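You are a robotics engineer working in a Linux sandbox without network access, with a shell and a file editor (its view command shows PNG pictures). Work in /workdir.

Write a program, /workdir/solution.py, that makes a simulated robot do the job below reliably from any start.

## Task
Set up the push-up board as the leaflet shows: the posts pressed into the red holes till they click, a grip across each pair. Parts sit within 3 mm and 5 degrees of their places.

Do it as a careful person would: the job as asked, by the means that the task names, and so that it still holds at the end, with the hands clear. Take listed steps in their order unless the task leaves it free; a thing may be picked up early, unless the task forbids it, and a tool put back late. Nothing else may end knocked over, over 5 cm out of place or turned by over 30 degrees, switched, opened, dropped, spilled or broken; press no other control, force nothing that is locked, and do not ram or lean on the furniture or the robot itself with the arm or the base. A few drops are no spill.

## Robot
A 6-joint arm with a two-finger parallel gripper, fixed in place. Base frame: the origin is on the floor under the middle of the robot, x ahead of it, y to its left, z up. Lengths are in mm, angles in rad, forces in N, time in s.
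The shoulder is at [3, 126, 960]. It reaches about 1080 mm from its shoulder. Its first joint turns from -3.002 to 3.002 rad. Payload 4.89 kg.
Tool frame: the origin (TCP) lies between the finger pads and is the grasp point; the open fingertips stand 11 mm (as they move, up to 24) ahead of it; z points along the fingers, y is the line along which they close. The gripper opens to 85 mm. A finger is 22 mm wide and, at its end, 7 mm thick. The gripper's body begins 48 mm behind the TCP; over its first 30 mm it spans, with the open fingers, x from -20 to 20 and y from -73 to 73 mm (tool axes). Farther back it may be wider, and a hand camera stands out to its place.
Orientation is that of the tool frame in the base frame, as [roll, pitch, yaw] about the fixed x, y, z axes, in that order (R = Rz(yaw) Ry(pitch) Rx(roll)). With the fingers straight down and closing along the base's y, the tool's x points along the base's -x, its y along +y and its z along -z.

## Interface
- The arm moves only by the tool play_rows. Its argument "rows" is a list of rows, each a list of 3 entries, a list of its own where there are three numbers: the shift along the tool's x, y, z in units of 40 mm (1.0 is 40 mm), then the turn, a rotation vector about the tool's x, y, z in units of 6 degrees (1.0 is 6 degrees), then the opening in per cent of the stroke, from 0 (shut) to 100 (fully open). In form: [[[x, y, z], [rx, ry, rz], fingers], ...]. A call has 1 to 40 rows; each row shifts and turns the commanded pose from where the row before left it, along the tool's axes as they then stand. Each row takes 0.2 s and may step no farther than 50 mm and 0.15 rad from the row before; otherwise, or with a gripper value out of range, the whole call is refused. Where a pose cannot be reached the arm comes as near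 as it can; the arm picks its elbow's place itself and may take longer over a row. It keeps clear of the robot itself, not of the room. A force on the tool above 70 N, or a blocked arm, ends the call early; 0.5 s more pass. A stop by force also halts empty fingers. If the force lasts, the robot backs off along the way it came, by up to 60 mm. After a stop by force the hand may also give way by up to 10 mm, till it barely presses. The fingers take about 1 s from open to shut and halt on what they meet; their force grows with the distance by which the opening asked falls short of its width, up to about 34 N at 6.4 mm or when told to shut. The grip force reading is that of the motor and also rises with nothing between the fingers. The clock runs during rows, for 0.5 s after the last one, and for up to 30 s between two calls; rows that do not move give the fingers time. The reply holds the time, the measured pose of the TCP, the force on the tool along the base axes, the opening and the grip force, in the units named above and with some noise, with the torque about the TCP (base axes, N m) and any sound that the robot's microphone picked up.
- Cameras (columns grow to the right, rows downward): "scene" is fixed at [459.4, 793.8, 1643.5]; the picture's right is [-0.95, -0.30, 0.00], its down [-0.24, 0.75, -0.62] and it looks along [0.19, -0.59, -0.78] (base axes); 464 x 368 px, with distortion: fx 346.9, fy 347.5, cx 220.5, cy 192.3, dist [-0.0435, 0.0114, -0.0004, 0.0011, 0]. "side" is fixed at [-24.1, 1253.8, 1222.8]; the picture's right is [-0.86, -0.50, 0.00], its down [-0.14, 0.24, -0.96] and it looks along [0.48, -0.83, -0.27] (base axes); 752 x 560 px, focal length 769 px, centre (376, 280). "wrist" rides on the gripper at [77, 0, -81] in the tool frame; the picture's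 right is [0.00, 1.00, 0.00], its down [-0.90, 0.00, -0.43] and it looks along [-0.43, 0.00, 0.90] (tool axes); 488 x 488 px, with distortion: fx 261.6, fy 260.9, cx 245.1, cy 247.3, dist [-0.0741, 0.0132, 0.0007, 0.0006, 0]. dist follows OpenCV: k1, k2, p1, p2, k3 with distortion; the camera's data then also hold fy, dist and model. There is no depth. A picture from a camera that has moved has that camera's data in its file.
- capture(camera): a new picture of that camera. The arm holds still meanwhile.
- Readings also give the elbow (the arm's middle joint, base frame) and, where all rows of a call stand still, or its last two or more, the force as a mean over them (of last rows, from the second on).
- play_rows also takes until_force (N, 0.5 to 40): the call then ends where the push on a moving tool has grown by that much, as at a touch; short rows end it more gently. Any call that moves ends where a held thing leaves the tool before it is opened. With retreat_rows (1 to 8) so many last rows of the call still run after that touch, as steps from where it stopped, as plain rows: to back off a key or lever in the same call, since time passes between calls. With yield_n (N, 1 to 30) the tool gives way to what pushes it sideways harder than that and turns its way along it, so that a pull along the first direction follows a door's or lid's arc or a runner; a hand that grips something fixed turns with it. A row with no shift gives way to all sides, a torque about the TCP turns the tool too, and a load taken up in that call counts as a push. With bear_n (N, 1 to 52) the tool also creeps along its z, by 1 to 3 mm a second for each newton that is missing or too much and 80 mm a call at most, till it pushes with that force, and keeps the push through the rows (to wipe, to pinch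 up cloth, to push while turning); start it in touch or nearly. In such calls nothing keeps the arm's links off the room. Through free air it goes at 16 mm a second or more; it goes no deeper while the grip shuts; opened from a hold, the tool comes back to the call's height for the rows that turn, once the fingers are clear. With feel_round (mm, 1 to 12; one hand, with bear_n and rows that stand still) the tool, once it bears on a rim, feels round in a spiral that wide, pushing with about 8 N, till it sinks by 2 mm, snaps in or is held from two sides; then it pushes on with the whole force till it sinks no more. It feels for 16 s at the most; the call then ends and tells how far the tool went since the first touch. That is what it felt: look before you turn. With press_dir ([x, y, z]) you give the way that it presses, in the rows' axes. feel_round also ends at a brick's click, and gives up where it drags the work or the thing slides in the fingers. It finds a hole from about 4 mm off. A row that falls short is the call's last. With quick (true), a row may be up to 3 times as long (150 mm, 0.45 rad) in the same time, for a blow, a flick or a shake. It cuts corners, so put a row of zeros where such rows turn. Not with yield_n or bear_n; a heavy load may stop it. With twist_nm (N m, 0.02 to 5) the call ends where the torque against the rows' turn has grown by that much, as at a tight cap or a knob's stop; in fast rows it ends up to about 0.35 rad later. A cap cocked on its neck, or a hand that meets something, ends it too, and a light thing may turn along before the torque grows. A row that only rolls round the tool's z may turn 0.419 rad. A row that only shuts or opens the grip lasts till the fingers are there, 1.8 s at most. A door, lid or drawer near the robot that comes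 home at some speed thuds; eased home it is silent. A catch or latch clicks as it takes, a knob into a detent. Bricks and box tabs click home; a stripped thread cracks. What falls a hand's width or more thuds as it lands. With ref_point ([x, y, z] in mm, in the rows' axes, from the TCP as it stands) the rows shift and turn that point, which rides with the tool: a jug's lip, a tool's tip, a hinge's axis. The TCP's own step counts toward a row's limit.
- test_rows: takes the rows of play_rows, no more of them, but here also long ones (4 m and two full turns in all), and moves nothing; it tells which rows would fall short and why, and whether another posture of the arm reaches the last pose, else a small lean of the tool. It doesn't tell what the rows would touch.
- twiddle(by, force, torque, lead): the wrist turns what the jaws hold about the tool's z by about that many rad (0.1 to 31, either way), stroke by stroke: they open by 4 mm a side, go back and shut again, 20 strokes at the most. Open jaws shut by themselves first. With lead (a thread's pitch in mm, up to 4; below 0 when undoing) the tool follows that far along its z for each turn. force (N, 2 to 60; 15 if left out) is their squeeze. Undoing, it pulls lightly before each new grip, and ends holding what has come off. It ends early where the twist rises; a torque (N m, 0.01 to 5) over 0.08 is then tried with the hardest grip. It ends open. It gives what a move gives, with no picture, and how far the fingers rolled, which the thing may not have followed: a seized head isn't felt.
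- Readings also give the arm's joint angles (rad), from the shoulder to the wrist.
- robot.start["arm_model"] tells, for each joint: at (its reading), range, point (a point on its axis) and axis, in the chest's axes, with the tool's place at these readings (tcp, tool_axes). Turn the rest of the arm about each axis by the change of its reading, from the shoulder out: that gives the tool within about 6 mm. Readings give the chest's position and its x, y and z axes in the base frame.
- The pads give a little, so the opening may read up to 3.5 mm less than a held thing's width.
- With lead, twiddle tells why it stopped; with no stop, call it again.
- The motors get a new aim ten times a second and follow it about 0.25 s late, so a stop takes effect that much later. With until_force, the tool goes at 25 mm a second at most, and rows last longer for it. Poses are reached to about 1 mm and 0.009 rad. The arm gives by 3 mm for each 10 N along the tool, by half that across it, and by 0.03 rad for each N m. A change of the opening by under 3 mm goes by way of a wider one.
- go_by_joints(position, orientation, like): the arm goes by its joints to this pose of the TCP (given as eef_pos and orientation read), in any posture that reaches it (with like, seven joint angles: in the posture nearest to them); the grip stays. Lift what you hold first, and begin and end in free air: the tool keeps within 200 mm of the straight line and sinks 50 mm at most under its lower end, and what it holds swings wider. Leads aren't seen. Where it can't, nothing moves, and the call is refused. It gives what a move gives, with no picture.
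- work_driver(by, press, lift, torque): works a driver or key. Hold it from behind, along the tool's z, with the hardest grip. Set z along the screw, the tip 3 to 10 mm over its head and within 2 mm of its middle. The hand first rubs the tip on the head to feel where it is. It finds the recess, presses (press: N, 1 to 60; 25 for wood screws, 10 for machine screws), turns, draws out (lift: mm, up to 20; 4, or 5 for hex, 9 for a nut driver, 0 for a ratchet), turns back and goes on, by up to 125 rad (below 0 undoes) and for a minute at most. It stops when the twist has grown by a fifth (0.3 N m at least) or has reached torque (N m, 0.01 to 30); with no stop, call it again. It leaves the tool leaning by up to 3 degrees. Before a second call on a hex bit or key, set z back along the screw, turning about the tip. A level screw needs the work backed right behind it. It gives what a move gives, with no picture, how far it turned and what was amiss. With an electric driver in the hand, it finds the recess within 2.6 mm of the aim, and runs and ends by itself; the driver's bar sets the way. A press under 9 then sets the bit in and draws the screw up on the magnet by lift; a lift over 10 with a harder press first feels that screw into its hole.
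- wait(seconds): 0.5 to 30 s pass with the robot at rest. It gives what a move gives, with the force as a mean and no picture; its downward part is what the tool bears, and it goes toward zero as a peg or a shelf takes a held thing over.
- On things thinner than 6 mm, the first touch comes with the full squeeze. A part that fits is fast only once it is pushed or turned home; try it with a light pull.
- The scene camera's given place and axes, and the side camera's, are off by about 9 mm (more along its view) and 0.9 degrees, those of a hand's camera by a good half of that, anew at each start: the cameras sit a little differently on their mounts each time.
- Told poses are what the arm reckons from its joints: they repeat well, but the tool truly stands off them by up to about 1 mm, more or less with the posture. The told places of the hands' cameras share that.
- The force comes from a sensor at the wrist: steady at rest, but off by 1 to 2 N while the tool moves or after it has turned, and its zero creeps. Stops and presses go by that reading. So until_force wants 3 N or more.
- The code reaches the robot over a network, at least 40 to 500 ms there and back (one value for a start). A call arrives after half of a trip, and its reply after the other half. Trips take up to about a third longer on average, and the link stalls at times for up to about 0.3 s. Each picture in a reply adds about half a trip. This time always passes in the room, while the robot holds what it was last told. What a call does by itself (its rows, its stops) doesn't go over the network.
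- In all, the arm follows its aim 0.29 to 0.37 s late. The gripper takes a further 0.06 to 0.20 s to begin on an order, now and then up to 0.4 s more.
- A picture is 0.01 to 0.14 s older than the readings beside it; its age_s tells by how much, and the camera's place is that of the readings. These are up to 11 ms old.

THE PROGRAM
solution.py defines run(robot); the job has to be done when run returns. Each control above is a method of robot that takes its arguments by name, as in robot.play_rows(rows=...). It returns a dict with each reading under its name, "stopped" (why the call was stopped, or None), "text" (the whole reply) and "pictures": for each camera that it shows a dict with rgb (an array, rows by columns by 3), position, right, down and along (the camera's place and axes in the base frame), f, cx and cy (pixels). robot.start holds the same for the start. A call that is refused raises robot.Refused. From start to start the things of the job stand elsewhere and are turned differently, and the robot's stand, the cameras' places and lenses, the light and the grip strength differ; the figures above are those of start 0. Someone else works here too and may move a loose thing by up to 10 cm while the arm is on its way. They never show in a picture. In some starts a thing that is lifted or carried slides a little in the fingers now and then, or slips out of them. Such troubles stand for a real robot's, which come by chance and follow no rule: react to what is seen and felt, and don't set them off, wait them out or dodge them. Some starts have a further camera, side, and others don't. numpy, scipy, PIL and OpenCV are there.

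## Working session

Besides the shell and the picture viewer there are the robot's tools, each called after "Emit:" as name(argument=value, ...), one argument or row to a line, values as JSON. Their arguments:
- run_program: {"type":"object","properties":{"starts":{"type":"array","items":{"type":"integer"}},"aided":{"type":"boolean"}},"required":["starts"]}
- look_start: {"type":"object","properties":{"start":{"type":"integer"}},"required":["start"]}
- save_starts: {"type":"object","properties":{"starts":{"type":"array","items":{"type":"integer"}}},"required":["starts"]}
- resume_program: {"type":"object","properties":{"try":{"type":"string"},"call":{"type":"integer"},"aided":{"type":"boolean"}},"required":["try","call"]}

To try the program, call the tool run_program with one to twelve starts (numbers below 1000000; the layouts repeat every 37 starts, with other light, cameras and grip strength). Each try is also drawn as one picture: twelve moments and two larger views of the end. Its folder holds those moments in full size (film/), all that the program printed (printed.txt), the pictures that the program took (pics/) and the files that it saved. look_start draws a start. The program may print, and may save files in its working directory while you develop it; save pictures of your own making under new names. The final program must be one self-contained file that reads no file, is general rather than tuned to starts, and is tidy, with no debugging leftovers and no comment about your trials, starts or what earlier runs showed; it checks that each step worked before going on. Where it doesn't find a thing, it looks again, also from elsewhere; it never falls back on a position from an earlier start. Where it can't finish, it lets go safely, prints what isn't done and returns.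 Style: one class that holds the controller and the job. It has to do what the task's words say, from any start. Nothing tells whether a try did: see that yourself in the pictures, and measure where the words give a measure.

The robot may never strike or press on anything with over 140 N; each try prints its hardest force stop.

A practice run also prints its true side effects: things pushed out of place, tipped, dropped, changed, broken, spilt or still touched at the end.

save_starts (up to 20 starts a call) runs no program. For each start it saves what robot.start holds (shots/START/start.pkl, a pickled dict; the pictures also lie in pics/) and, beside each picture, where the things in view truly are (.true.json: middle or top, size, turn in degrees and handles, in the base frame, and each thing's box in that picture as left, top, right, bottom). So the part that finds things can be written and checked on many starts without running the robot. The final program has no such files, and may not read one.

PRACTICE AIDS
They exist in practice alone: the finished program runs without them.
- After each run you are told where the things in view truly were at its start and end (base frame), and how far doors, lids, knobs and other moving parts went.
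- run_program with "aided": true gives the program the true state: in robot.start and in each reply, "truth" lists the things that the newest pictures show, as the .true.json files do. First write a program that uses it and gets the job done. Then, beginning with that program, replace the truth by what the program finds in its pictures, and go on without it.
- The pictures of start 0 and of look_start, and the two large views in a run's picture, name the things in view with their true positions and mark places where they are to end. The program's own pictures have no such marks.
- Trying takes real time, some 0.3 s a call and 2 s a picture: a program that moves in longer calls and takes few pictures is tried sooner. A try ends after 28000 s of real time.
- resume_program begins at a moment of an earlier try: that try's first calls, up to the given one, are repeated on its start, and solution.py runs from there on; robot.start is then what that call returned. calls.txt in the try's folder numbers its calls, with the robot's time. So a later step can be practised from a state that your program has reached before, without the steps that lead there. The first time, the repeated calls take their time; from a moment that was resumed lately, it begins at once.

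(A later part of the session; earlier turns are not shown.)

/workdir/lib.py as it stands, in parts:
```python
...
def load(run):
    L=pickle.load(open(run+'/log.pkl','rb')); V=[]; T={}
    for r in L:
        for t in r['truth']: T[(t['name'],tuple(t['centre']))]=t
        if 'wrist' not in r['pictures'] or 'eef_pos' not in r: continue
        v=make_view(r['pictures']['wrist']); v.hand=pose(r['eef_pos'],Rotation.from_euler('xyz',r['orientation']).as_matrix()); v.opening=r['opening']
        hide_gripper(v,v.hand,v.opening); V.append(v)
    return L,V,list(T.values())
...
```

```bash
cd /workdir && for s in 600 602 611; do echo == $s; ls runs/035_start$s/pics/*.png | sed 's/.*\///' | tr '\n' ' '; echo; python3 - <<E
import glob,json,numpy as np
for f in sorted(glob.glob('runs/035_start$s/pics/*_wrist.json')):
    d=json.load(open(f)); print(f[-14:-11],np.round(d['position']).astype(int).tolist(),end='; ')
print()
E
done; grep -l "met something" runs/0[12]*/dev.txt | wc -l; grep -B4 "met something" runs/0[2-3]*/dev.txt | cut -c1-220 | tail -40
```

```text
== 600
000_scene.png 000_side.png 000_wrist.png 002_wrist.png 005_wrist.png 007_wrist.png 010_wrist.png 013_wrist.png 015_wrist.png 018_wrist.png 021_wrist.png 024_wrist.png 027_wrist.png 030_wrist.png 033_wrist.png 035_wrist.png 044_wrist.png 050_wrist.png 053_wrist.png 055_wrist.png 062_wrist.png 068_wrist.png 071_wrist.png 073_wrist.png 090_wrist.png 092_wrist.png 098_wrist.png 100_wrist.png 102_wrist.png 115_wrist.png 117_wrist.png 119_wrist.png 124_wrist.png 127_wrist.png 129_wrist.png 145_wrist.png 150_wrist.png 153_wrist.png 158_wrist.png 160_wrist.png 162_wrist.png 164_wrist.png 167_wrist.png 169_wrist.png 171_wrist.png 173_wrist.png 176_wrist.png 178_wrist.png 185_wrist.png 190_wrist.png 192_wrist.png 194_wrist.png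 
000 [412, 259, 1164]; 002 [501, -177, 1150]; 005 [541, 79, 1104]; 007 [445, 320, 1064]; 010 [526, 493, 1130]; 013 [689, 541, 1050]; 015 [572, 500, 1080]; 018 [722, -276, 1048]; 021 [744, -229, 1111]; 024 [704, 61, 1120]; 027 [626, 215, 999]; 030 [597, 345, 1085]; 033 [452, 448, 948]; 035 [453, 449, 877]; 044 [614, 371, 919]; 050 [612, 372, 948]; 053 [436, 366, 944]; 055 [436, 368, 872]; 062 [511, 352, 918]; 068 [510, 352, 947]; 071 [470, -273, 943]; 073 [472, -272, 846]; 090 [558, 391, 961]; 092 [558, 393, 963]; 098 [556, 392, 969]; 100 [423, 331, 944]; 102 [423, 332, 872]; 115 [613, -75, 915]; 117 [613, -75, 915]; 119 [612, -74, 919]; 124 [612, -75, 947]; 127 [752, 559, 927]; 129 [760, 554, 853]; 145 [496, -47, 903]; 150 [488, -44, 930]; 153 [530, -190, 943]; 158 [529, -189, 952]; 160 [494, -181, 1150]; 162 [533, 73, 1107]; 164 [436, 315, 1065]; 167 [515, 489, 1130]; 169 [688, 539, 1048]; 171 [572, 498, 1079]; 173 [726, -274, 1047]; 176 [517, -248, 944]; 178 [516, -246, 848]; 185 [554, -94, 964]; 190 [554, -92, 969]; 192 [555, 392, 1011]; 194 [434, 315, 1062]; 
== 602
000_scene.png 000_side.png 000_wrist.png 002_wrist.png 004_wrist.png 007_wrist.png 009_wrist.png 012_wrist.png 014_wrist.png 017_wrist.png 020_wrist.png 023_wrist.png 026_wrist.png 028_wrist.png 031_wrist.png 033_wrist.png 043_wrist.png 049_wrist.png 052_wrist.png 054_wrist.png 060_wrist.png 067_wrist.png 069_wrist.png 072_wrist.png 089_wrist.png 095_wrist.png 097_wrist.png 099_wrist.png 114_wrist.png 120_wrist.png 122_wrist.png 124_wrist.png 132_wrist.png 141_wrist.png 146_wrist.png 148_wrist.png 154_wrist.png 156_wrist.png 158_wrist.png 160_wrist.png 162_wrist.png 164_wrist.png 167_wrist.png 169_wrist.png 172_wrist.png 174_wrist.png 181_wrist.png 186_wrist.png 188_wrist.png 190_wrist.png 
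000 [519, 165, 1123]; 002 [510, -69, 1150]; 004 [546, 184, 1105]; 007 [450, 428, 1063]; 009 [530, 601, 1129]; 012 [651, 606, 1048]; 014 [572, 602, 1079]; 017 [717, -176, 1047]; 020 [741, -126, 1110]; 023 [800, 34, 1035]; 026 [438, 305, 1047]; 028 [434, 386, 980]; 031 [420, 567, 944]; 033 [419, 568, 873]; 043 [620, 455, 921]; 049 [620, 453, 947]; 052 [424, 468, 942]; 054 [425, 467, 872]; 060 [510, 457, 919]; 067 [511, 454, 947]; 069 [654, -171, 943]; 072 [656, -171, 847]; 089 [554, 496, 963]; 095 [554, 493, 969]; 097 [687, 576, 909]; 099 [703, 581, 837]; 114 [588, 35, 884]; 120 [569, 39, 912]; 122 [736, 424, 941]; 124 [738, 423, 871]; 132 [660, 292, 918]; 141 [505, 29, 932]; 146 [504, 29, 954]; 148 [462, -143, 942]; 154 [465, -144, 956]; 156 [494, -78, 1151]; 158 [531, 175, 1106]; 160 [434, 418, 1064]; 162 [514, 592, 1131]; 164 [652, 605, 1048]; 167 [571, 601, 1078]; 169 [720, -174, 1048]; 172 [533, -141, 943]; 174 [535, -141, 850]; 181 [553, 8, 964]; 186 [558, 7, 970]; 188 [554, 495, 1008]; 190 [434, 416, 1063]; 
== 611
000_scene.png 000_side.png 000_wrist.png 004_wrist.png 006_wrist.png 009_wrist.png 011_wrist.png 014_wrist.png 016_wrist.png 019_wrist.png 022_wrist.png 024_wrist.png 034_wrist.png 040_wrist.png 043_wrist.png 045_wrist.png 052_wrist.png 058_wrist.png 061_wrist.png 067_wrist.png 069_wrist.png 072_wrist.png 074_wrist.png 076_wrist.png 079_wrist.png 081_wrist.png 084_wrist.png 087_wrist.png 089_wrist.png 106_wrist.png 111_wrist.png 114_wrist.png 116_wrist.png 132_wrist.png 137_wrist.png 140_wrist.png 142_wrist.png 155_wrist.png 160_wrist.png 162_wrist.png 165_wrist.png 174_wrist.png 179_wrist.png 181_wrist.png 183_wrist.png 
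000 [77, 591, 1114]; 004 [440, -22, 1152]; 006 [474, 232, 1105]; 009 [373, 474, 1064]; 011 [453, 648, 1130]; 014 [606, 652, 1050]; 016 [520, 654, 1080]; 019 [666, -121, 1050]; 022 [356, 608, 944]; 024 [359, 611, 873]; 034 [568, 504, 920]; 040 [566, 504, 946]; 043 [490, 629, 942]; 045 [489, 630, 872]; 052 [471, 488, 920]; 058 [470, 488, 947]; 061 [602, -183, 941]; 067 [603, -181, 953]; 069 [442, -30, 1150]; 072 [481, 224, 1106]; 074 [382, 468, 1063]; 076 [463, 640, 1131]; 079 [604, 650, 1047]; 081 [518, 651, 1078]; 084 [669, -125, 1045]; 087 [453, 2, 943]; 089 [453, 0, 849]; 106 [501, 542, 968]; 111 [503, 543, 968]; 114 [724, 573, 894]; 116 [742, 584, 820]; 132 [530, 86, 868]; 137 [511, 90, 900]; 140 [709, 592, 926]; 142 [718, 587, 852]; 155 [436, 80, 900]; 160 [425, 83, 930]; 162 [540, -212, 881]; 165 [566, -213, 788]; 174 [401, 57, 902]; 179 [376, 57, 909]; 181 [502, 543, 1007]; 183 [382, 467, 1063]; 
8
runs/021_start430/dev.txt-  #108 t261.0 n12  [787.1, -103.9, 859.8] F[2.6, -0.4, 0.1] w56.5 g0.1
runs/021_start430/dev.txt-  #109 capture 
runs/021_start430/dev.txt-check_part [0.1s] grip [ 786.1 -103.9  757.2] ax[ 0.3  -0.95 -0.  ] s0.84
runs/021_start430/dev.txt-  #110 t265.2 n13 {'until_force': 8} [786.6, -104.3, 793.3] F[-0.7, 0.0, 1.8] w56.9 g0.0 stopped in row 12: the force on the tool changed by as much as was asked; the commanded pose now lies on 
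runs/021_start430/dev.txt:!! right grip: the fingers met something on their way to the grip 
--
runs/022_start460/dev.txt-  #50 t128.5 n23  [504.2, -286.5, 863.3] F[-0.4, 0.6, 0.3] w56.4 g0.0
runs/022_start460/dev.txt-  #51 capture 
runs/022_start460/dev.txt-check_part [0.1s] grip [ 502.7 -286.6  757.2] ax[0.94 0.34 0.01] s0.77
runs/022_start460/dev.txt-  #52 t133.1 n13 {'until_force': 8} [502.4, -287.2, 792.1] F[0.0, 0.4, 1.7] w56.4 g1.3 stopped in row 12: the force on the tool changed by as much as was asked; the commanded pose now lies on th
runs/022_start460/dev.txt:!! left grip: the fingers met something on their way to the grip 
```

```bash
cd /workdir && python3 - <<'E'
import cv2,numpy as np
L=[('600',153),('600',158),('600',176),('602',148),('602',154),('602',172),('611',61),('611',67),('611',162)]
ims=[cv2.imread(f'runs/035_start{s}/pics/{n:03d}_wrist.png') for s,n in L]
ims=[cv2.resize(i,(400,400)) for i in ims]
cv2.imwrite('v/b.png',np.vstack([np.hstack(ims[i:i+3]) for i in (0,3,6)]))
E
```

```text
(no output)
```

View /workdir/v/b.png

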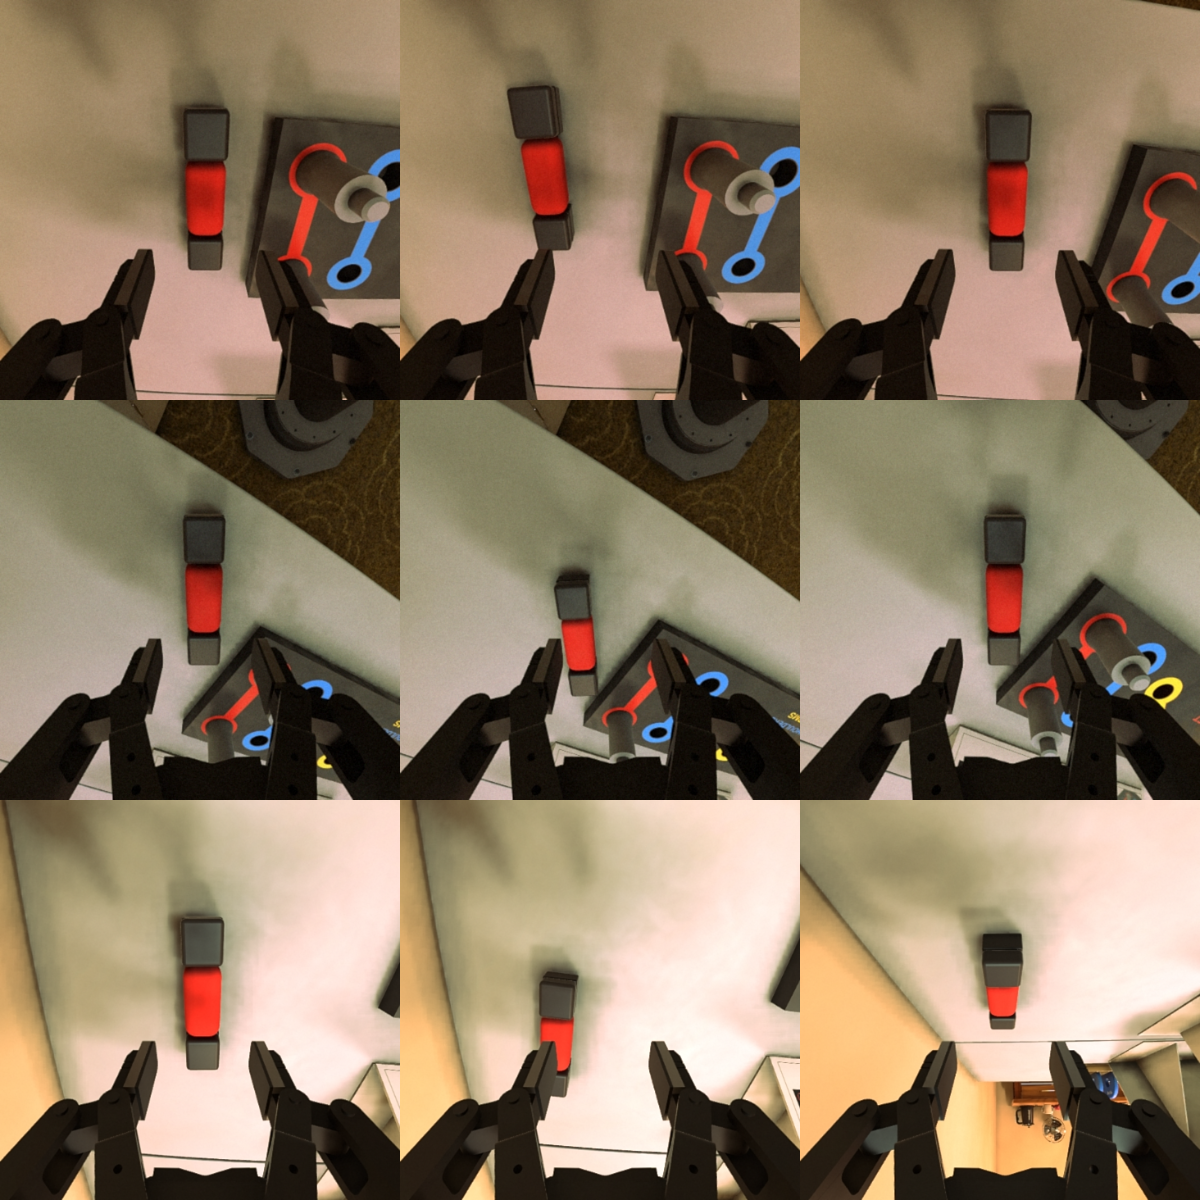

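```bash
cd /workdir && python3 - <<'E'
import glob,json,numpy as np
for f in sorted(glob.glob('runs/035_start609/pics/*_wrist.json')):
    d=json.load(open(f)); print(f[-14:-11],np.round(d['position']).astype(int).tolist(),end='; ')
E
```

```text
000 [508, 81, 1085]; 002 [581, -93, 1150]; 004 [621, 162, 1105]; 007 [524, 406, 1064]; 009 [587, 561, 1129]; 012 [685, 565, 1049]; 014 [668, 599, 1080]; 017 [817, -176, 1049]; 020 [507, 560, 941]; 022 [504, 558, 873]; 032 [714, 452, 921]; 038 [715, 454, 946]; 041 [740, 563, 882]; 043 [765, 570, 807]; 053 [576, 437, 855]; 059 [556, 424, 885]; 062 [708, -270, 954]; 064 [702, -271, 857]; 083 [660, 492, 970]; 085 [659, 492, 972]; 087 [663, 492, 976]; 093 [666, 491, 978]; 095 [487, 330, 944]; 098 [487, 329, 871]; 104 [548, 324, 920]; 113 [714, 27, 941]; 115 [718, 27, 947]; 119 [719, 23, 912]; 121 [721, 23, 910]; 129 [721, 23, 946]; 132 [710, 28, 945]; 134 [674, 39, 920]; 138 [675, 39, 888]; 142 [675, 39, 888]; 149 [675, 38, 919]; 160 [579, 220, 945]; 162 [593, -82, 1151]; 164 [629, 174, 1104]; 166 [532, 417, 1063]; 168 [591, 572, 1131]; 170 [685, 564, 1046]; 173 [668, 598, 1079]; 175 [818, -177, 1045]; 177 [604, 228, 963]; 180 [605, 226, 896]; 187 [708, 26, 919]; 193 [708, 27, 946]; 195 [824, 442, 868]; 197 [855, 443, 813]; 211 [563, 36, 864]; 216 [538, 43, 872]; 219 [611, -154, 943]; 221 [611, -153, 847]; 227 [650, 6, 964]; 233 [654, 6, 971]; 235 [649, 492, 1009]; 237 [532, 415, 1063]; 
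```

```bash
cd /workdir && python3 - <<'E'
import cv2,numpy as np
L=[98,104,113,115,119,121,129,132,134,138,142,149,160,177,187,193]
ims=[cv2.imread(f'runs/035_start609/pics/{n:03d}_wrist.png') for n in L]
ims=[cv2.putText(cv2.resize((255*(i[100:420,84:404]/255.)**.75).astype(np.uint8),(320,320)),str(n),(5,20),0,.7,(0,255,0),2) for i,n in zip(ims,L)]
cv2.imwrite('v/b.png',np.vstack([np.hstack(ims[i:i+4]) for i in (0,4,8,12)]))
E
```

```text
(no output)
```

View /workdir/v/b.png

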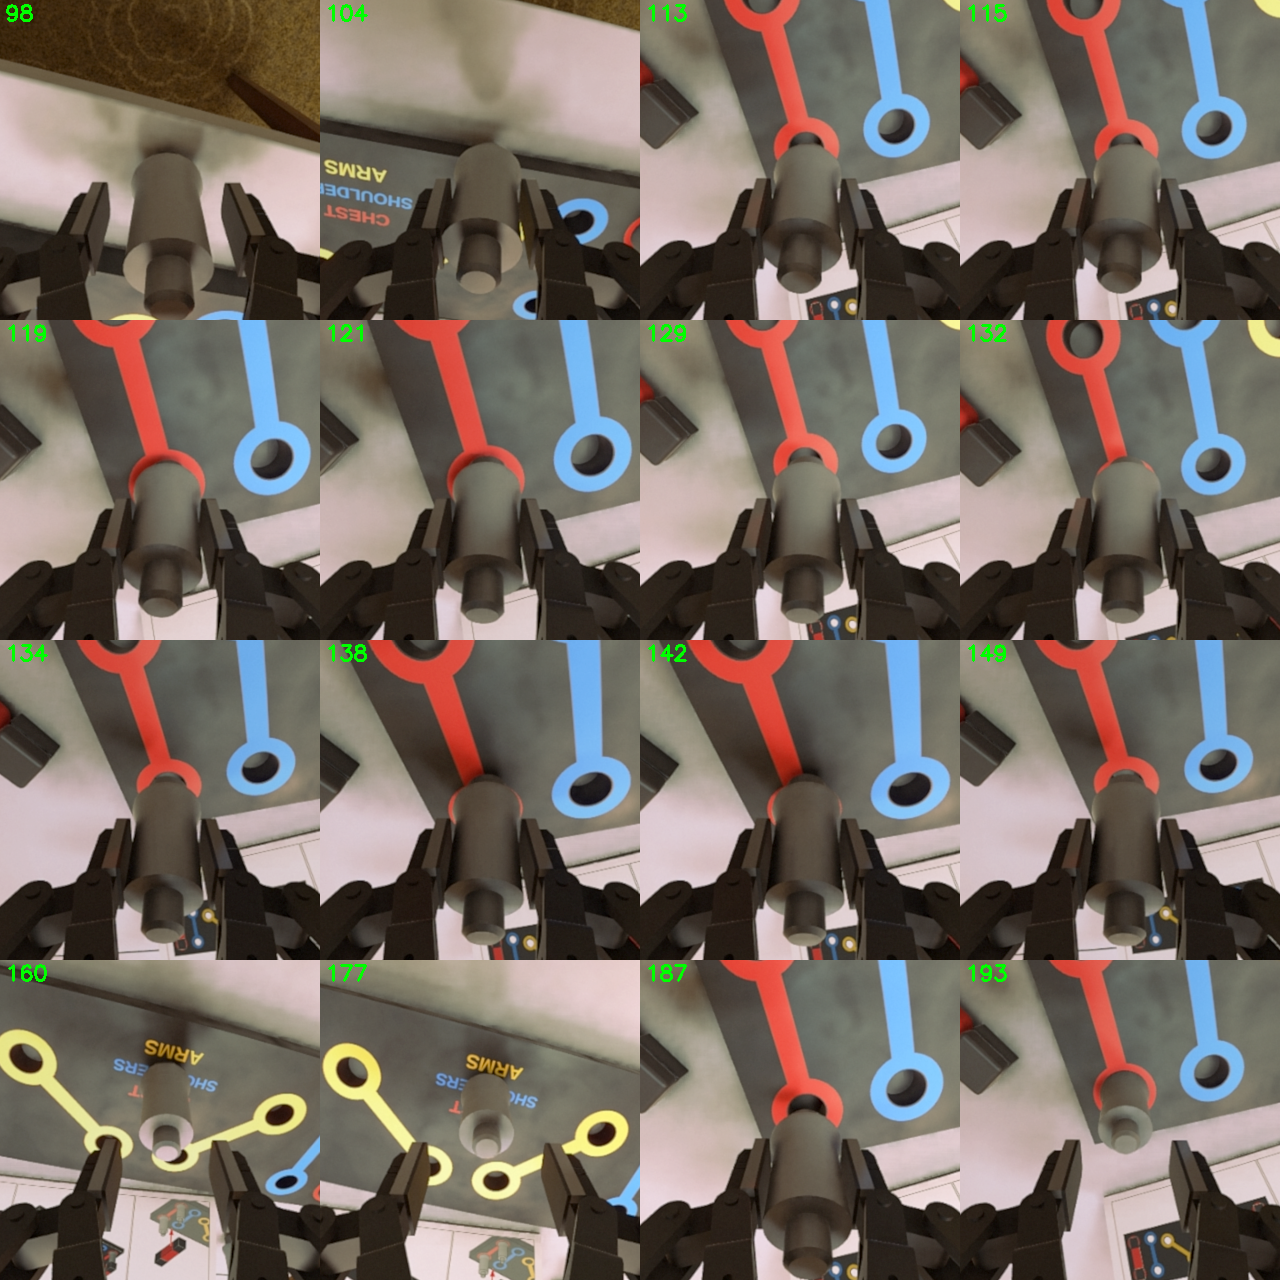

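Emit:
run_program(
  starts=[612,613,614,615,616,617,618,619,620,621,622,623],
)

```text
start 612: the program ran to its end; ended at 287 s after 120 calls; force stops 0; side effects: none; picture: runs/036_start612/film.png
truly, at the start (base frame, mm): handle grip middle [885.0, -190.0, 757.0], turned -45.0 degrees; handle grip middle [617.0, -174.0, 757.0], turned 96.0 degrees; handle post middle [522.0, 574.0, 784.0], turned -80.0 degrees; handle post middle [535.0, 212.0, 784.0], turned 146.0 degrees; handle post middle [525.0, 419.0, 784.0], turned -165.0 degrees; handle post middle [848.0, 466.0, 784.0], turned 49.0 degrees; push-up board middle [680.0, 200.0, 752.0], turned -90.0 degrees; leaflet middle [920.0, 153.0, 873.0], turned -81.0 degrees
truly, at the end (base frame, mm): handle grip middle [680.0, 443.0, 836.0], turned 0.0 degrees; handle grip middle [680.0, -43.0, 836.0], turned -180.0 degrees; handle post middle [735.0, 443.0, 790.0], turned -94.0 degrees; handle post middle [625.0, -43.0, 790.0], turned 115.0 degrees; handle post middle [625.0, 443.0, 790.0], turned -164.0 degrees; handle post middle [735.0, -43.0, 790.0], turned -26.0 degrees; push-up board middle [680.0, 200.0, 752.0], turned -90.0 degrees; leaflet middle [920.0, 153.0, 873.0], turned -81.0 degrees
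truly, parts that move: light switch rocker turns from -7 (shut) to 7 (open) degrees: 7 at the start, 7 to 7 on the way, 7 at the end
the board is set up

start 613: the program ran to its end; ended at 377 s after 155 calls; force stops 0; side effects: none; picture: runs/036_start613/film.png
truly, at the start (base frame, mm): handle grip middle [657.0, -133.0, 757.0], turned 62.0 degrees; handle grip middle [555.0, -156.0, 757.0], turned -101.0 degrees; handle post middle [376.0, 492.0, 784.0], turned 109.0 degrees; handle post middle [728.0, 529.0, 784.0], turned 25.0 degrees; handle post middle [390.0, 339.0, 784.0], turned -86.0 degrees; handle post middle [635.0, 632.0, 784.0], turned -166.0 degrees; push-up board middle [530.0, 250.0, 752.0], turned -90.0 degrees; leaflet middle [780.0, 244.0, 873.0], turned -96.0 degrees
truly, at the end (base frame, mm): handle grip middle [529.0, 493.0, 836.0], turned 0.0 degrees; handle grip middle [529.0, 7.0, 836.0], turned 0.0 degrees; handle post middle [584.0, 7.0, 790.0], turned 49.0 degrees; handle post middle [474.0, 493.0, 790.0], turned 32.0 degrees; handle post middle [474.0, 7.0, 790.0], turned -138.0 degrees; handle post middle [584.0, 493.0, 790.0], turned 179.0 degrees; push-up board middle [529.0, 250.0, 752.0], turned -90.0 degrees; leaflet middle [780.0, 244.0, 873.0], turned -96.0 degrees
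near right post: the post has slid in the fingers
right grip: the grip slipped out of the fingers
the board is set up

start 614: the program ran to its end; ended at 332 s after 150 calls; force stops 0; side effects: none; picture: runs/036_start614/film.png
truly, at the start (base frame, mm): handle grip middle [424.0, -189.0, 757.0], turned 156.0 degrees; handle grip middle [681.0, -173.0, 757.0], turned 174.0 degrees; handle post middle [386.0, 232.0, 784.0], turned 47.0 degrees; handle post middle [387.0, 499.0, 784.0], turned 66.0 degrees; handle post middle [705.0, 511.0, 784.0], turned -88.0 degrees; handle post middle [715.0, 572.0, 784.0], turned -61.0 degrees
truly, at the end (base frame, mm): handle grip middle [529.0, 7.0, 836.0], turned -180.0 degrees; handle grip middle [530.0, 492.0, 836.0], turned -180.0 degrees; handle post middle [474.0, 7.0, 790.0], turned 17.0 degrees; handle post middle [584.0, 7.0, 790.0], turned 21.0 degrees; handle post middle [475.0, 493.0, 790.0], turned -13.0 degrees; handle post middle [585.0, 493.0, 790.0], turned -91.0 degrees; push-up board middle [530.0, 250.0, 752.0], turned -90.0 degrees; leaflet middle [780.0, 252.0, 873.0], turned -95.0 degrees
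right grip: the grip is not where it was seen
the board is set up

start 615: the program ran to its end; ended at 335 s after 128 calls; force stops 0; side effects: none; picture: runs/036_start615/film.png
truly, at the start (base frame, mm): handle grip middle [520.0, -167.0, 757.0], turned -126.0 degrees; handle grip middle [786.0, -104.0, 757.0], turned -73.0 degrees; handle post middle [481.0, 539.0, 784.0], turned 54.0 degrees; handle post middle [475.0, 637.0, 784.0], turned -88.0 degrees; handle post middle [479.0, 444.0, 784.0], turned -20.0 degrees; handle post middle [883.0, 615.0, 784.0], turned 63.0 degrees
truly, at the end (base frame, mm): handle grip middle [629.0, 543.0, 836.0], turned 180.0 degrees; handle grip middle [629.0, 56.0, 836.0], turned 0.0 degrees; handle post middle [574.0, 543.0, 790.0], turned 39.0 degrees; handle post middle [684.0, 543.0, 790.0], turned -59.0 degrees; handle post middle [574.0, 57.0, 790.0], turned -65.0 degrees; handle post middle [684.0, 57.0, 790.0], turned 18.0 degrees; push-up board middle [629.0, 300.0, 752.0], turned -90.0 degrees; leaflet middle [878.0, 246.0, 873.0], turned -89.0 degrees
truly, parts that move: light switch rocker turns from -7 (shut) to 7 (open) degrees: 7 at the start, 7 to 7 on the way, 7 at the end
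the board is set up

start 616: the program ran to its end; ended at 340 s after 147 calls; force stops 0; side effects: none; picture: runs/036_start616/film.png
truly, at the start (base frame, mm): handle grip middle [603.0, -347.0, 757.0], turned 107.0 degrees; handle grip middle [607.0, -197.0, 757.0], turned -11.0 degrees; handle post middle [426.0, 272.0, 784.0], turned 150.0 degrees; handle post middle [727.0, 410.0, 784.0], turned 96.0 degrees; handle post middle [558.0, 526.0, 784.0], turned -6.0 degrees; handle post middle [816.0, 497.0, 784.0], turned -141.0 degrees; push-up board middle [580.0, 150.0, 752.0], turned -90.0 degrees
truly, at the end (base frame, mm): handle grip middle [579.0, 393.0, 836.0], turned -180.0 degrees; handle grip middle [579.0, -93.0, 836.0], turned 0.0 degrees; handle post middle [524.0, -93.0, 790.0], turned 105.0 degrees; handle post middle [634.0, -93.0, 790.0], turned 21.0 degrees; handle post middle [634.0, 393.0, 790.0], turned -6.0 degrees; handle post middle [524.0, 393.0, 790.0], turned -126.0 degrees; push-up board middle [579.0, 150.0, 752.0], turned -90.0 degrees; leaflet middle [839.0, 140.0, 873.0], turned -94.0 degrees
truly, parts that move: light switch rocker turns from -7 (shut) to 7 (open) degrees: 7 at the start, 7 to 7 on the way, 7 at the end
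right grip: the grip is not where it was seen
the board is set up

start 617: the program ran to its end; ended at 335 s after 125 calls; force stops 0; side effects: none; picture: runs/036_start617/film.png
truly, at the start (base frame, mm): handle grip middle [836.0, -265.0, 757.0], turned -142.0 degrees; handle grip middle [866.0, -111.0, 757.0], turned -173.0 degrees; handle post middle [533.0, 297.0, 784.0], turned 96.0 degrees; handle post middle [844.0, 475.0, 784.0], turned -125.0 degrees; handle post middle [538.0, 385.0, 784.0], turned 80.0 degrees; handle post middle [749.0, 579.0, 784.0], turned 163.0 degrees; push-up board middle [680.0, 200.0, 752.0], turned -90.0 degrees
truly, at the end (base frame, mm): handle grip middle [680.0, 443.0, 836.0], turned 180.0 degrees; handle grip middle [680.0, -43.0, 836.0], turned -180.0 degrees; handle post middle [625.0, -43.0, 790.0], turned 66.0 degrees; handle post middle [624.0, 443.0, 790.0], turned -156.0 degrees; handle post middle [735.0, -43.0, 790.0], turned 38.0 degrees; handle post middle [734.0, 443.0, 790.0], turned 163.0 degrees; push-up board middle [680.0, 200.0, 752.0], turned -90.0 degrees; leaflet middle [938.0, 192.0, 873.0], turned -91.0 degrees
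truly, parts that move: light switch rocker turns from -7 (shut) to 7 (open) degrees: 7 at the start, 7 to 7 on the way, 7 at the end
the board is set up

start 618: the program ran to its end; ended at 410 s after 177 calls; force stops 0; side effects: none; picture: runs/036_start618/film.png
truly, at the start (base frame, mm): handle grip middle [489.0, -340.0, 757.0], turned 142.0 degrees; handle grip middle [679.0, -236.0, 757.0], turned -106.0 degrees; handle post middle [363.0, 536.0, 784.0], turned -64.0 degrees; handle post middle [728.0, 536.0, 757.0], turned 118.0 degrees; handle post middle [377.0, 187.0, 784.0], turned -65.0 degrees; handle post middle [754.0, 361.0, 784.0], turned 102.0 degrees; light switch rocker middle [550.0, -486.0, 1143.0], turned to 7.0 degrees (shut -7.0, open 7.0); push-up board middle [530.0, 150.0, 752.0], turned -90.0 degrees
truly, at the end (base frame, mm): handle grip middle [530.0, 393.0, 836.0], turned 179.0 degrees; handle grip middle [530.0, -93.0, 836.0], turned 180.0 degrees; handle post middle [584.0, 393.0, 790.0], turned -76.0 degrees; handle post middle [474.0, -93.0, 790.0], turned -26.0 degrees; handle post middle [584.0, -93.0, 790.0], turned -109.0 degrees; handle post middle [474.0, 393.0, 790.0], turned 64.0 degrees; push-up board middle [529.0, 150.0, 752.0], turned -90.0 degrees; leaflet middle [772.0, 84.0, 873.0], turned -97.0 degrees
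truly, parts that move: light switch rocker turns from -7 (shut) to 7 (open) degrees: 7 at the start, 7 to 7 on the way, 7 at the end
near left post: the post has slid in the fingers
left grip: the grip was halted on its way
near right post: the post slipped out of the fingers
the board is set up

start 619: the program ran to its end; ended at 367 s after 164 calls; force stops 0; side effects: none; picture: runs/036_start619/film.png
truly, at the start (base frame, mm): handle grip middle [491.0, -245.0, 757.0], turned 136.0 degrees; handle grip middle [798.0, -168.0, 757.0], turned 80.0 degrees; handle post middle [413.0, 379.0, 784.0], turned 10.0 degrees; handle post middle [695.0, 525.0, 784.0], turned -97.0 degrees; handle post middle [762.0, 414.0, 784.0], turned -119.0 degrees; handle post middle [436.0, 298.0, 784.0], turned -179.0 degrees
truly, at the end (base frame, mm): handle grip middle [578.0, 393.0, 836.0], turned 180.0 degrees; handle grip middle [579.0, -93.0, 836.0], turned 180.0 degrees; handle post middle [634.0, -93.0, 790.0], turned -80.0 degrees; handle post middle [634.0, 393.0, 790.0], turned -96.0 degrees; handle post middle [524.0, 393.0, 790.0], turned -52.0 degrees; handle post middle [524.0, -93.0, 790.0], turned 136.0 degrees; push-up board middle [579.0, 150.0, 752.0], turned -90.0 degrees; leaflet middle [853.0, 159.0, 873.0], turned -89.0 degrees
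truly, parts that move: light switch rocker turns from -7 (shut) to 7 (open) degrees: 7 at the start, 7 to 7 on the way, 7 at the end
near left post: the post has slid in the fingers
left grip: the grip is not where it was seen
the board is set up

start 620: the program ran to its end; ended at 306 s after 130 calls; force stops 0; side effects: none; picture: runs/036_start620/film.png
truly, at the start (base frame, mm): handle grip middle [544.0, -267.0, 757.0], turned 126.0 degrees; handle grip middle [707.0, -193.0, 757.0], turned -88.0 degrees; handle post middle [438.0, 555.0, 784.0], turned -166.0 degrees; handle post middle [830.0, 467.0, 784.0], turned -101.0 degrees; handle post middle [484.0, 348.0, 784.0], turned -76.0 degrees; handle post middle [796.0, 529.0, 784.0], turned -86.0 degrees; leaflet middle [872.0, 114.0, 873.0], turned -95.0 degrees; light switch rocker middle [650.0, -436.0, 1143.0], turned to 7.0 degrees (shut -7.0, open 7.0); push-up board middle [630.0, 200.0, 752.0], turned -90.0 degrees
truly, at the end (base frame, mm): handle grip middle [630.0, 443.0, 836.0], turned 180.0 degrees; handle grip middle [629.0, -43.0, 836.0], turned 0.0 degrees; handle post middle [684.0, 443.0, 790.0], turned 180.0 degrees; handle post middle [684.0, -43.0, 790.0], turned -146.0 degrees; handle post middle [574.0, -43.0, 790.0], turned -122.0 degrees; handle post middle [574.0, 443.0, 790.0], turned -41.0 degrees; push-up board middle [629.0, 200.0, 752.0], turned -90.0 degrees; leaflet middle [872.0, 114.0, 873.0], turned -95.0 degrees
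truly, parts that move: light switch rocker turns from -7 (shut) to 7 (open) degrees: 7 at the start, 7 to 7 on the way, 7 at the end
the board is set up

start 621: the program ran to its end; ended at 386 s after 153 calls; force stops 0; side effects: none; picture: runs/036_start621/film.png
truly, at the start (base frame, mm): handle grip middle [491.0, -252.0, 757.0], turned -89.0 degrees; handle grip middle [611.0, -168.0, 757.0], turned -80.0 degrees; handle post middle [612.0, 632.0, 784.0], turned 81.0 degrees; handle post middle [430.0, 421.0, 784.0], turned 97.0 degrees; handle post middle [437.0, 502.0, 784.0], turned 131.0 degrees; handle post middle [806.0, 522.0, 784.0], turned -130.0 degrees; light switch rocker middle [600.0, -386.0, 1143.0], turned to 7.0 degrees (shut -7.0, open 7.0)
truly, at the end (base frame, mm): handle grip middle [579.0, 493.0, 836.0], turned 0.0 degrees; handle grip middle [579.0, 7.0, 836.0], turned 0.0 degrees; handle post middle [634.0, 493.0, 790.0], turned 37.0 degrees; handle post middle [524.0, 7.0, 790.0], turned 42.0 degrees; handle post middle [524.0, 493.0, 790.0], turned 115.0 degrees; handle post middle [634.0, 7.0, 790.0], turned 178.0 degrees; push-up board middle [579.0, 250.0, 752.0], turned -90.0 degrees; leaflet middle [822.0, 209.0, 873.0], turned -93.0 degrees
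truly, parts that move: light switch rocker turns from -7 (shut) to 7 (open) degrees: 7 at the start, 7 to 7 on the way, 7 at the end
far right post: the post has slid in the fingers
near right post: the post has slid in the fingers
the board is set up

start 622: the program ran to its end; ended at 384 s after 145 calls; force stops 0; side effects: none; picture: runs/036_start622/film.png
truly, at the start (base frame, mm): handle grip middle [572.0, -188.0, 757.0], turned 127.0 degrees; handle grip middle [690.0, -204.0, 757.0], turned 111.0 degrees; handle post middle [486.0, 501.0, 784.0], turned -24.0 degrees; handle post middle [523.0, 371.0, 784.0], turned 165.0 degrees; handle post middle [644.0, 581.0, 784.0], turned -25.0 degrees; handle post middle [909.0, 526.0, 784.0], turned -157.0 degrees; push-up board middle [680.0, 200.0, 752.0], turned -90.0 degrees
truly, at the end (base frame, mm): handle grip middle [680.0, 442.0, 836.0], turned -180.0 degrees; handle grip middle [680.0, -43.0, 836.0], turned 180.0 degrees; handle post middle [625.0, 443.0, 790.0], turned -39.0 degrees; handle post middle [625.0, -43.0, 790.0], turned 121.0 degrees; handle post middle [735.0, 443.0, 790.0], turned -25.0 degrees; handle post middle [735.0, -43.0, 790.0], turned -172.0 degrees; push-up board middle [680.0, 200.0, 752.0], turned -90.0 degrees; leaflet middle [939.0, 232.0, 873.0], turned -89.0 degrees
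right grip: the grip is not where it was seen
the board is set up

start 623: the program ran to its end; ended at 287 s after 121 calls; force stops 0; side effects: none; picture: runs/036_start623/film.png
truly, at the start (base frame, mm): handle grip middle [674.0, -160.0, 757.0], turned -157.0 degrees; handle grip middle [838.0, -196.0, 757.0], turned 50.0 degrees; handle post middle [590.0, 356.0, 784.0], turned 43.0 degrees; handle post middle [685.0, 538.0, 789.0], turned -90.0 degrees; handle post middle [568.0, 429.0, 784.0], turned -28.0 degrees; handle post middle [868.0, 550.0, 784.0], turned 110.0 degrees; push-up board middle [730.0, 200.0, 752.0], turned -90.0 degrees
truly, at the end (base frame, mm): handle grip middle [728.0, -43.0, 836.0], turned 180.0 degrees; handle grip middle [728.0, 443.0, 836.0], turned 0.0 degrees; handle post middle [674.0, -43.0, 790.0], turned 14.0 degrees; handle post middle [784.0, 443.0, 790.0], turned -105.0 degrees; handle post middle [674.0, 443.0, 790.0], turned -58.0 degrees; handle post middle [784.0, -43.0, 790.0], turned 80.0 degrees; push-up board middle [729.0, 200.0, 752.0], turned -90.0 degrees; leaflet middle [977.0, 130.0, 873.0], turned -88.0 degrees
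the board is set up
```

Emit:
run_program(
  starts=[624,625,626,627,628,629,630,631,632,633,634,635],
)

```text
start 624: the program ran to its end; ended at 324 s after 129 calls; force stops 0; side effects: none; picture: runs/037_start624/film.png
truly, at the start (base frame, mm): handle grip middle [650.0, -422.0, 757.0], turned -128.0 degrees; handle grip middle [751.0, -276.0, 757.0], turned -3.0 degrees; handle post middle [464.0, 477.0, 784.0], turned 131.0 degrees; handle post middle [474.0, 273.0, 784.0], turned -51.0 degrees; handle post middle [478.0, 120.0, 784.0], turned 42.0 degrees; handle post middle [779.0, 464.0, 784.0], turned -23.0 degrees; push-up board middle [630.0, 100.0, 752.0], turned -90.0 degrees; leaflet middle [901.0, 24.0, 873.0], turned -92.0 degrees
truly, at the end (base frame, mm): handle grip middle [629.0, 343.0, 836.0], turned 0.0 degrees; handle grip middle [629.0, -143.0, 836.0], turned 0.0 degrees; handle post middle [684.0, 343.0, 790.0], turned 116.0 degrees; handle post middle [684.0, -143.0, 790.0], turned -96.0 degrees; handle post middle [574.0, -143.0, 790.0], turned 11.0 degrees; handle post middle [574.0, 343.0, 790.0], turned -39.0 degrees; push-up board middle [629.0, 100.0, 752.0], turned -90.0 degrees
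truly, parts that move: light switch rocker turns from -7 (shut) to 7 (open) degrees: 7 at the start, 7 to 7 on the way, 7 at the end
the board is set up

start 625: the program ran to its end; ended at 328 s after 138 calls; force stops 0; side effects: none; picture: runs/037_start625/film.png
truly, at the start (base frame, mm): handle grip middle [798.0, -236.0, 757.0], turned 178.0 degrees; handle grip middle [662.0, -139.0, 757.0], turned 21.0 degrees; handle post middle [433.0, 497.0, 784.0], turned 38.0 degrees; handle post middle [788.0, 491.0, 784.0], turned -99.0 degrees; handle post middle [429.0, 419.0, 784.0], turned -168.0 degrees; handle post middle [644.0, 580.0, 784.0], turned -122.0 degrees; push-up board middle [580.0, 200.0, 752.0], turned -90.0 degrees; leaflet middle [805.0, 232.0, 873.0], turned -88.0 degrees; light switch rocker middle [600.0, -436.0, 1143.0], turned to 7.0 degrees (shut -7.0, open 7.0)
truly, at the end (base frame, mm): handle grip middle [578.0, 443.0, 836.0], turned 180.0 degrees; handle grip middle [579.0, -43.0, 836.0], turned 0.0 degrees; handle post middle [524.0, 443.0, 790.0], turned 19.0 degrees; handle post middle [524.0, -43.0, 790.0], turned -52.0 degrees; handle post middle [634.0, -43.0, 790.0], turned 149.0 degrees; handle post middle [634.0, 443.0, 790.0], turned -122.0 degrees; push-up board middle [579.0, 200.0, 752.0], turned -90.0 degrees; leaflet middle [805.0, 232.0, 873.0], turned -88.0 degrees
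truly, parts that move: light switch rocker turns from -7 (shut) to 7 (open) degrees: 7 at the start, 7 to 7 on the way, 7 at the end
near left post: the post has slid in the fingers
far right post: the post was halted on its way
the board is set up

start 626: the program ran to its end; ended at 355 s after 134 calls; force stops 0; side effects: none; picture: runs/037_start626/film.png
truly, at the start (base frame, mm): handle grip middle [493.0, -180.0, 757.0], turned 63.0 degrees; handle grip middle [788.0, -143.0, 757.0], turned -163.0 degrees; handle post middle [784.0, 497.0, 784.0], turned -149.0 degrees; handle post middle [535.0, 538.0, 789.0], turned -90.0 degrees; handle post middle [422.0, 379.0, 784.0], turned -94.0 degrees; handle post middle [723.0, 568.0, 784.0], turned 165.0 degrees; push-up board middle [580.0, 200.0, 752.0], turned -90.0 degrees
truly, at the end (base frame, mm): handle grip middle [577.0, -41.0, 836.0], turned -180.0 degrees; handle grip middle [580.0, 445.0, 836.0], turned 180.0 degrees; handle post middle [632.0, -42.0, 790.0], turned -117.0 degrees; handle post middle [524.0, 445.0, 790.0], turned -105.0 degrees; handle post middle [522.0, -41.0, 790.0], turned -139.0 degrees; handle post middle [634.0, 444.0, 790.0], turned 165.0 degrees; push-up board middle [578.0, 202.0, 752.0], turned -90.0 degrees; leaflet middle [808.0, 228.0, 873.0], turned -87.0 degrees
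truly, parts that move: light switch rocker turns from -7 (shut) to 7 (open) degrees: 7 at the start, 7 to 7 on the way, 7 at the end
left grip: the grip was halted on its way
the board is set up

start 627: the program ran to its end; ended at 305 s after 125 calls; force stops 0; side effects: none; picture: runs/037_start627/film.png
truly, at the start (base frame, mm): handle grip middle [532.0, -228.0, 757.0], turned -140.0 degrees; handle grip middle [691.0, -244.0, 757.0], turned -77.0 degrees; handle post middle [431.0, 366.0, 784.0], turned 37.0 degrees; handle post middle [535.0, 538.0, 789.0], turned -90.0 degrees; handle post middle [789.0, 477.0, 784.0], turned -59.0 degrees; handle post middle [818.0, 408.0, 784.0], turned 76.0 degrees; push-up board middle [580.0, 200.0, 752.0], turned -90.0 degrees; leaflet middle [827.0, 70.0, 873.0], turned -85.0 degrees
truly, at the end (base frame, mm): handle grip middle [578.0, -43.0, 836.0], turned 180.0 degrees; handle grip middle [578.0, 443.0, 836.0], turned 0.0 degrees; handle post middle [524.0, -43.0, 790.0], turned -8.0 degrees; handle post middle [634.0, 443.0, 790.0], turned -106.0 degrees; handle post middle [524.0, 443.0, 790.0], turned -103.0 degrees; handle post middle [634.0, -43.0, 790.0], turned 46.0 degrees; push-up board middle [579.0, 200.0, 752.0], turned -90.0 degrees
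truly, parts that move: light switch rocker turns from -7 (shut) to 7 (open) degrees: 7 at the start, 7 to 7 on the way, 7 at the end
the board is set up

start 628: the program ran to its end; ended at 366 s after 162 calls; force stops 0; side effects: none; picture: runs/037_start628/film.png
truly, at the start (base frame, mm): handle grip middle [539.0, -188.0, 757.0], turned -96.0 degrees; handle grip middle [756.0, -266.0, 757.0], turned 151.0 degrees; handle post middle [509.0, 423.0, 784.0], turned -12.0 degrees; handle post middle [532.0, 239.0, 784.0], turned -82.0 degrees; handle post middle [705.0, 488.0, 789.0], turned -90.0 degrees; handle post middle [816.0, 477.0, 784.0], turned 11.0 degrees; push-up board middle [680.0, 150.0, 752.0], turned -90.0 degrees; leaflet middle [910.0, 71.0, 873.0], turned -95.0 degrees
truly, at the end (base frame, mm): handle grip middle [681.0, -93.0, 836.0], turned 0.0 degrees; handle grip middle [679.0, 393.0, 836.0], turned 180.0 degrees; handle post middle [735.0, -93.0, 790.0], turned -52.0 degrees; handle post middle [625.0, -93.0, 790.0], turned -128.0 degrees; handle post middle [734.0, 393.0, 790.0], turned -105.0 degrees; handle post middle [624.0, 393.0, 790.0], turned 12.0 degrees; push-up board middle [680.0, 150.0, 752.0], turned -90.0 degrees; leaflet middle [910.0, 71.0, 873.0], turned -95.0 degrees
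near left post: the post slipped out of the fingers
near left post: the post did not go home
left grip: the fingers met something on their way to the grip
the board is set up

start 629: the program ran to its end; ended at 322 s after 133 calls; force stops 0; side effects: none; picture: runs/037_start629/film.png
truly, at the start (base frame, mm): handle grip middle [620.0, -316.0, 757.0], turned -89.0 degrees; handle grip middle [881.0, -284.0, 757.0], turned 135.0 degrees; handle post middle [568.0, 554.0, 784.0], turned -153.0 degrees; handle post middle [685.0, 538.0, 789.0], turned -90.0 degrees; handle post middle [587.0, 330.0, 784.0], turned -13.0 degrees; handle post middle [593.0, 475.0, 784.0], turned -76.0 degrees
truly, at the end (base frame, mm): handle grip middle [729.0, 443.0, 836.0], turned 0.0 degrees; handle grip middle [728.0, -43.0, 836.0], turned -180.0 degrees; handle post middle [784.0, 443.0, 790.0], turned 162.0 degrees; handle post middle [674.0, 443.0, 790.0], turned -90.0 degrees; handle post middle [674.0, -43.0, 790.0], turned -43.0 degrees; handle post middle [784.0, -43.0, 790.0], turned -121.0 degrees; push-up board middle [729.0, 200.0, 752.0], turned -90.0 degrees; leaflet middle [993.0, 221.0, 873.0], turned -94.0 degrees
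truly, parts that move: light switch rocker turns from -7 (shut) to 7 (open) degrees: 7 at the start, 7 to 7 on the way, 7 at the end
the board is set up

start 630: the program ran to its end; ended at 348 s after 150 calls; force stops 0; side effects: none; picture: runs/037_start630/film.png
truly, at the start (base frame, mm): handle grip middle [611.0, -130.0, 757.0], turned 24.0 degrees; handle grip middle [781.0, -83.0, 757.0], turned -2.0 degrees; handle post middle [490.0, 507.0, 784.0], turned -80.0 degrees; handle post middle [585.0, 588.0, 789.0], turned -90.0 degrees; handle post middle [920.0, 556.0, 784.0], turned 152.0 degrees; handle post middle [814.0, 456.0, 784.0], turned 51.0 degrees; push-up board middle [630.0, 250.0, 752.0], turned -90.0 degrees
truly, at the end (base frame, mm): handle grip middle [629.0, 8.0, 836.0], turned 0.0 degrees; handle grip middle [630.0, 493.0, 836.0], turned 0.0 degrees; handle post middle [574.0, 493.0, 790.0], turned -94.0 degrees; handle post middle [684.0, 493.0, 790.0], turned -105.0 degrees; handle post middle [574.0, 7.0, 790.0], turned 92.0 degrees; handle post middle [684.0, 7.0, 790.0], turned -39.0 degrees; push-up board middle [629.0, 250.0, 752.0], turned -90.0 degrees
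truly, parts that move: light switch rocker turns from -7 (shut) to 7 (open) degrees: 7 at the start, 7 to 7 on the way, 7 at the end
left grip: the grip is not where it was seen
left grip: the grip was halted on its way
the board is set up

start 631: the program ran to its end; ended at 343 s after 146 calls; force stops 0; side effects: none; picture: runs/037_start631/film.png
truly, at the start (base frame, mm): handle grip middle [882.0, -328.0, 757.0], turned -147.0 degrees; handle grip middle [716.0, -209.0, 757.0], turned -6.0 degrees; handle post middle [539.0, 222.0, 784.0], turned -176.0 degrees; handle post middle [681.0, 528.0, 784.0], turned 68.0 degrees; handle post middle [837.0, 446.0, 784.0], turned -137.0 degrees; handle post middle [549.0, 527.0, 784.0], turned -6.0 degrees; push-up board middle [680.0, 150.0, 752.0], turned -90.0 degrees
truly, at the end (base frame, mm): handle grip middle [679.0, 393.0, 836.0], turned -180.0 degrees; handle grip middle [679.0, -93.0, 836.0], turned 0.0 degrees; handle post middle [624.0, -93.0, 790.0], turned 139.0 degrees; handle post middle [624.0, 393.0, 790.0], turned 68.0 degrees; handle post middle [734.0, -93.0, 790.0], turned -137.0 degrees; handle post middle [734.0, 393.0, 790.0], turned -20.0 degrees; push-up board middle [679.0, 150.0, 752.0], turned -90.0 degrees; leaflet middle [942.0, 139.0, 873.0], turned -89.0 degrees
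truly, parts that move: light switch rocker turns from -7 (shut) to 7 (open) degrees: 7 at the start, 7 to 7 on the way, 7 at the end
right grip: the fingers met something on their way to the grip
the board is set up

start 632: the program ran to its end; ended at 300 s after 128 calls; force stops 0; side effects: none; picture: runs/037_start632/film.png
truly, at the start (base frame, mm): handle grip middle [489.0, -141.0, 757.0], turned 123.0 degrees; handle grip middle [642.0, -181.0, 757.0], turned 61.0 degrees; handle post middle [380.0, 620.0, 784.0], turned -118.0 degrees; handle post middle [376.0, 409.0, 784.0], turned 70.0 degrees; handle post middle [808.0, 435.0, 784.0], turned -177.0 degrees; handle post middle [551.0, 631.0, 784.0], turned -177.0 degrees
truly, at the end (base frame, mm): handle grip middle [529.0, 7.0, 836.0], turned -180.0 degrees; handle grip middle [530.0, 493.0, 836.0], turned 180.0 degrees; handle post middle [585.0, 493.0, 790.0], turned -136.0 degrees; handle post middle [474.0, 7.0, 790.0], turned 25.0 degrees; handle post middle [584.0, 7.0, 790.0], turned 153.0 degrees; handle post middle [475.0, 493.0, 790.0], turned 139.0 degrees; push-up board middle [529.0, 250.0, 752.0], turned -90.0 degrees
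truly, parts that move: light switch rocker turns from -7 (shut) to 7 (open) degrees: 7 at the start, 7 to 7 on the way, 7 at the end
far right post: the post has slid in the fingers
the board is set up

start 633: the program ran to its end; ended at 344 s after 132 calls; force stops 0; side effects: none; picture: runs/037_start633/film.png
truly, at the start (base frame, mm): handle grip middle [529.0, -298.0, 757.0], turned -104.0 degrees; handle grip middle [680.0, -364.0, 757.0], turned 121.0 degrees; handle post middle [474.0, 170.0, 784.0], turned 108.0 degrees; handle post middle [800.0, 407.0, 784.0], turned -159.0 degrees; handle post middle [468.0, 374.0, 784.0], turned -136.0 degrees; handle post middle [707.0, 474.0, 784.0], turned 138.0 degrees; push-up board middle [630.0, 100.0, 752.0], turned -90.0 degrees; leaflet middle [877.0, 112.0, 873.0], turned -90.0 degrees
truly, at the end (base frame, mm): handle grip middle [630.0, -143.0, 836.0], turned 0.0 degrees; handle grip middle [630.0, 342.0, 836.0], turned 180.0 degrees; handle post middle [574.0, -143.0, 790.0], turned 75.0 degrees; handle post middle [574.0, 343.0, 790.0], turned -160.0 degrees; handle post middle [684.0, -143.0, 790.0], turned 161.0 degrees; handle post middle [684.0, 343.0, 790.0], turned 123.0 degrees; push-up board middle [629.0, 100.0, 752.0], turned -90.0 degrees; leaflet middle [877.0, 112.0, 873.0], turned -90.0 degrees
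truly, parts that move: light switch rocker turns from -7 (shut) to 7 (open) degrees: 7 at the start, 7 to 7 on the way, 7 at the end
far right post: the post has slid in the fingers
the board is set up

start 634: the program ran to its end; ended at 314 s after 135 calls; force stops 0; side effects: none; picture: runs/037_start634/film.png
truly, at the start (base frame, mm): handle grip middle [439.0, -170.0, 757.0], turned -97.0 degrees; handle grip middle [589.0, -240.0, 757.0], turned -43.0 degrees; handle post middle [733.0, 472.0, 784.0], turned -137.0 degrees; handle post middle [831.0, 515.0, 784.0], turned 93.0 degrees; handle post middle [425.0, 271.0, 784.0], turned -89.0 degrees; handle post middle [435.0, 369.0, 784.0], turned -51.0 degrees
truly, at the end (base frame, mm): handle grip middle [578.0, -43.0, 836.0], turned 0.0 degrees; handle grip middle [581.0, 443.0, 836.0], turned 0.0 degrees; handle post middle [527.0, 443.0, 790.0], turned 177.0 degrees; handle post middle [637.0, 443.0, 790.0], turned 123.0 degrees; handle post middle [524.0, -43.0, 790.0], turned -119.0 degrees; handle post middle [634.0, -43.0, 790.0], turned -95.0 degrees; push-up board middle [580.0, 200.0, 752.0], turned -90.0 degrees; leaflet middle [805.0, 201.0, 873.0], turned -94.0 degrees
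truly, parts that move: light switch rocker turns from -7 (shut) to 7 (open) degrees: 7 at the start, 7 to 7 on the way, 7 at the end
far right post: the post was halted on its way
the board is set up

start 635: the program ran to its end; ended at 298 s after 127 calls; force stops 0; side effects: none; picture: runs/037_start635/film.png
truly, at the start (base frame, mm): handle grip middle [481.0, -183.0, 757.0], turned 139.0 degrees; handle grip middle [737.0, -194.0, 757.0], turned -78.0 degrees; handle post middle [442.0, 208.0, 784.0], turned 52.0 degrees; handle post middle [418.0, 524.0, 784.0], turned -102.0 degrees; handle post middle [432.0, 431.0, 784.0], turned -61.0 degrees; handle post middle [730.0, 449.0, 784.0], turned -141.0 degrees
truly, at the end (base frame, mm): handle grip middle [578.0, -43.0, 836.0], turned 180.0 degrees; handle grip middle [578.0, 443.0, 836.0], turned 0.0 degrees; handle post middle [524.0, -43.0, 790.0], turned 22.0 degrees; handle post middle [634.0, 443.0, 790.0], turned -117.0 degrees; handle post middle [634.0, -43.0, 790.0], turned -106.0 degrees; handle post middle [524.0, 443.0, 790.0], turned -140.0 degrees; push-up board middle [579.0, 200.0, 752.0], turned -90.0 degrees
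truly, parts that move: light switch rocker turns from -7 (shut) to 7 (open) degrees: 7 at the start, 7 to 7 on the way, 7 at the end
the board is set up
```

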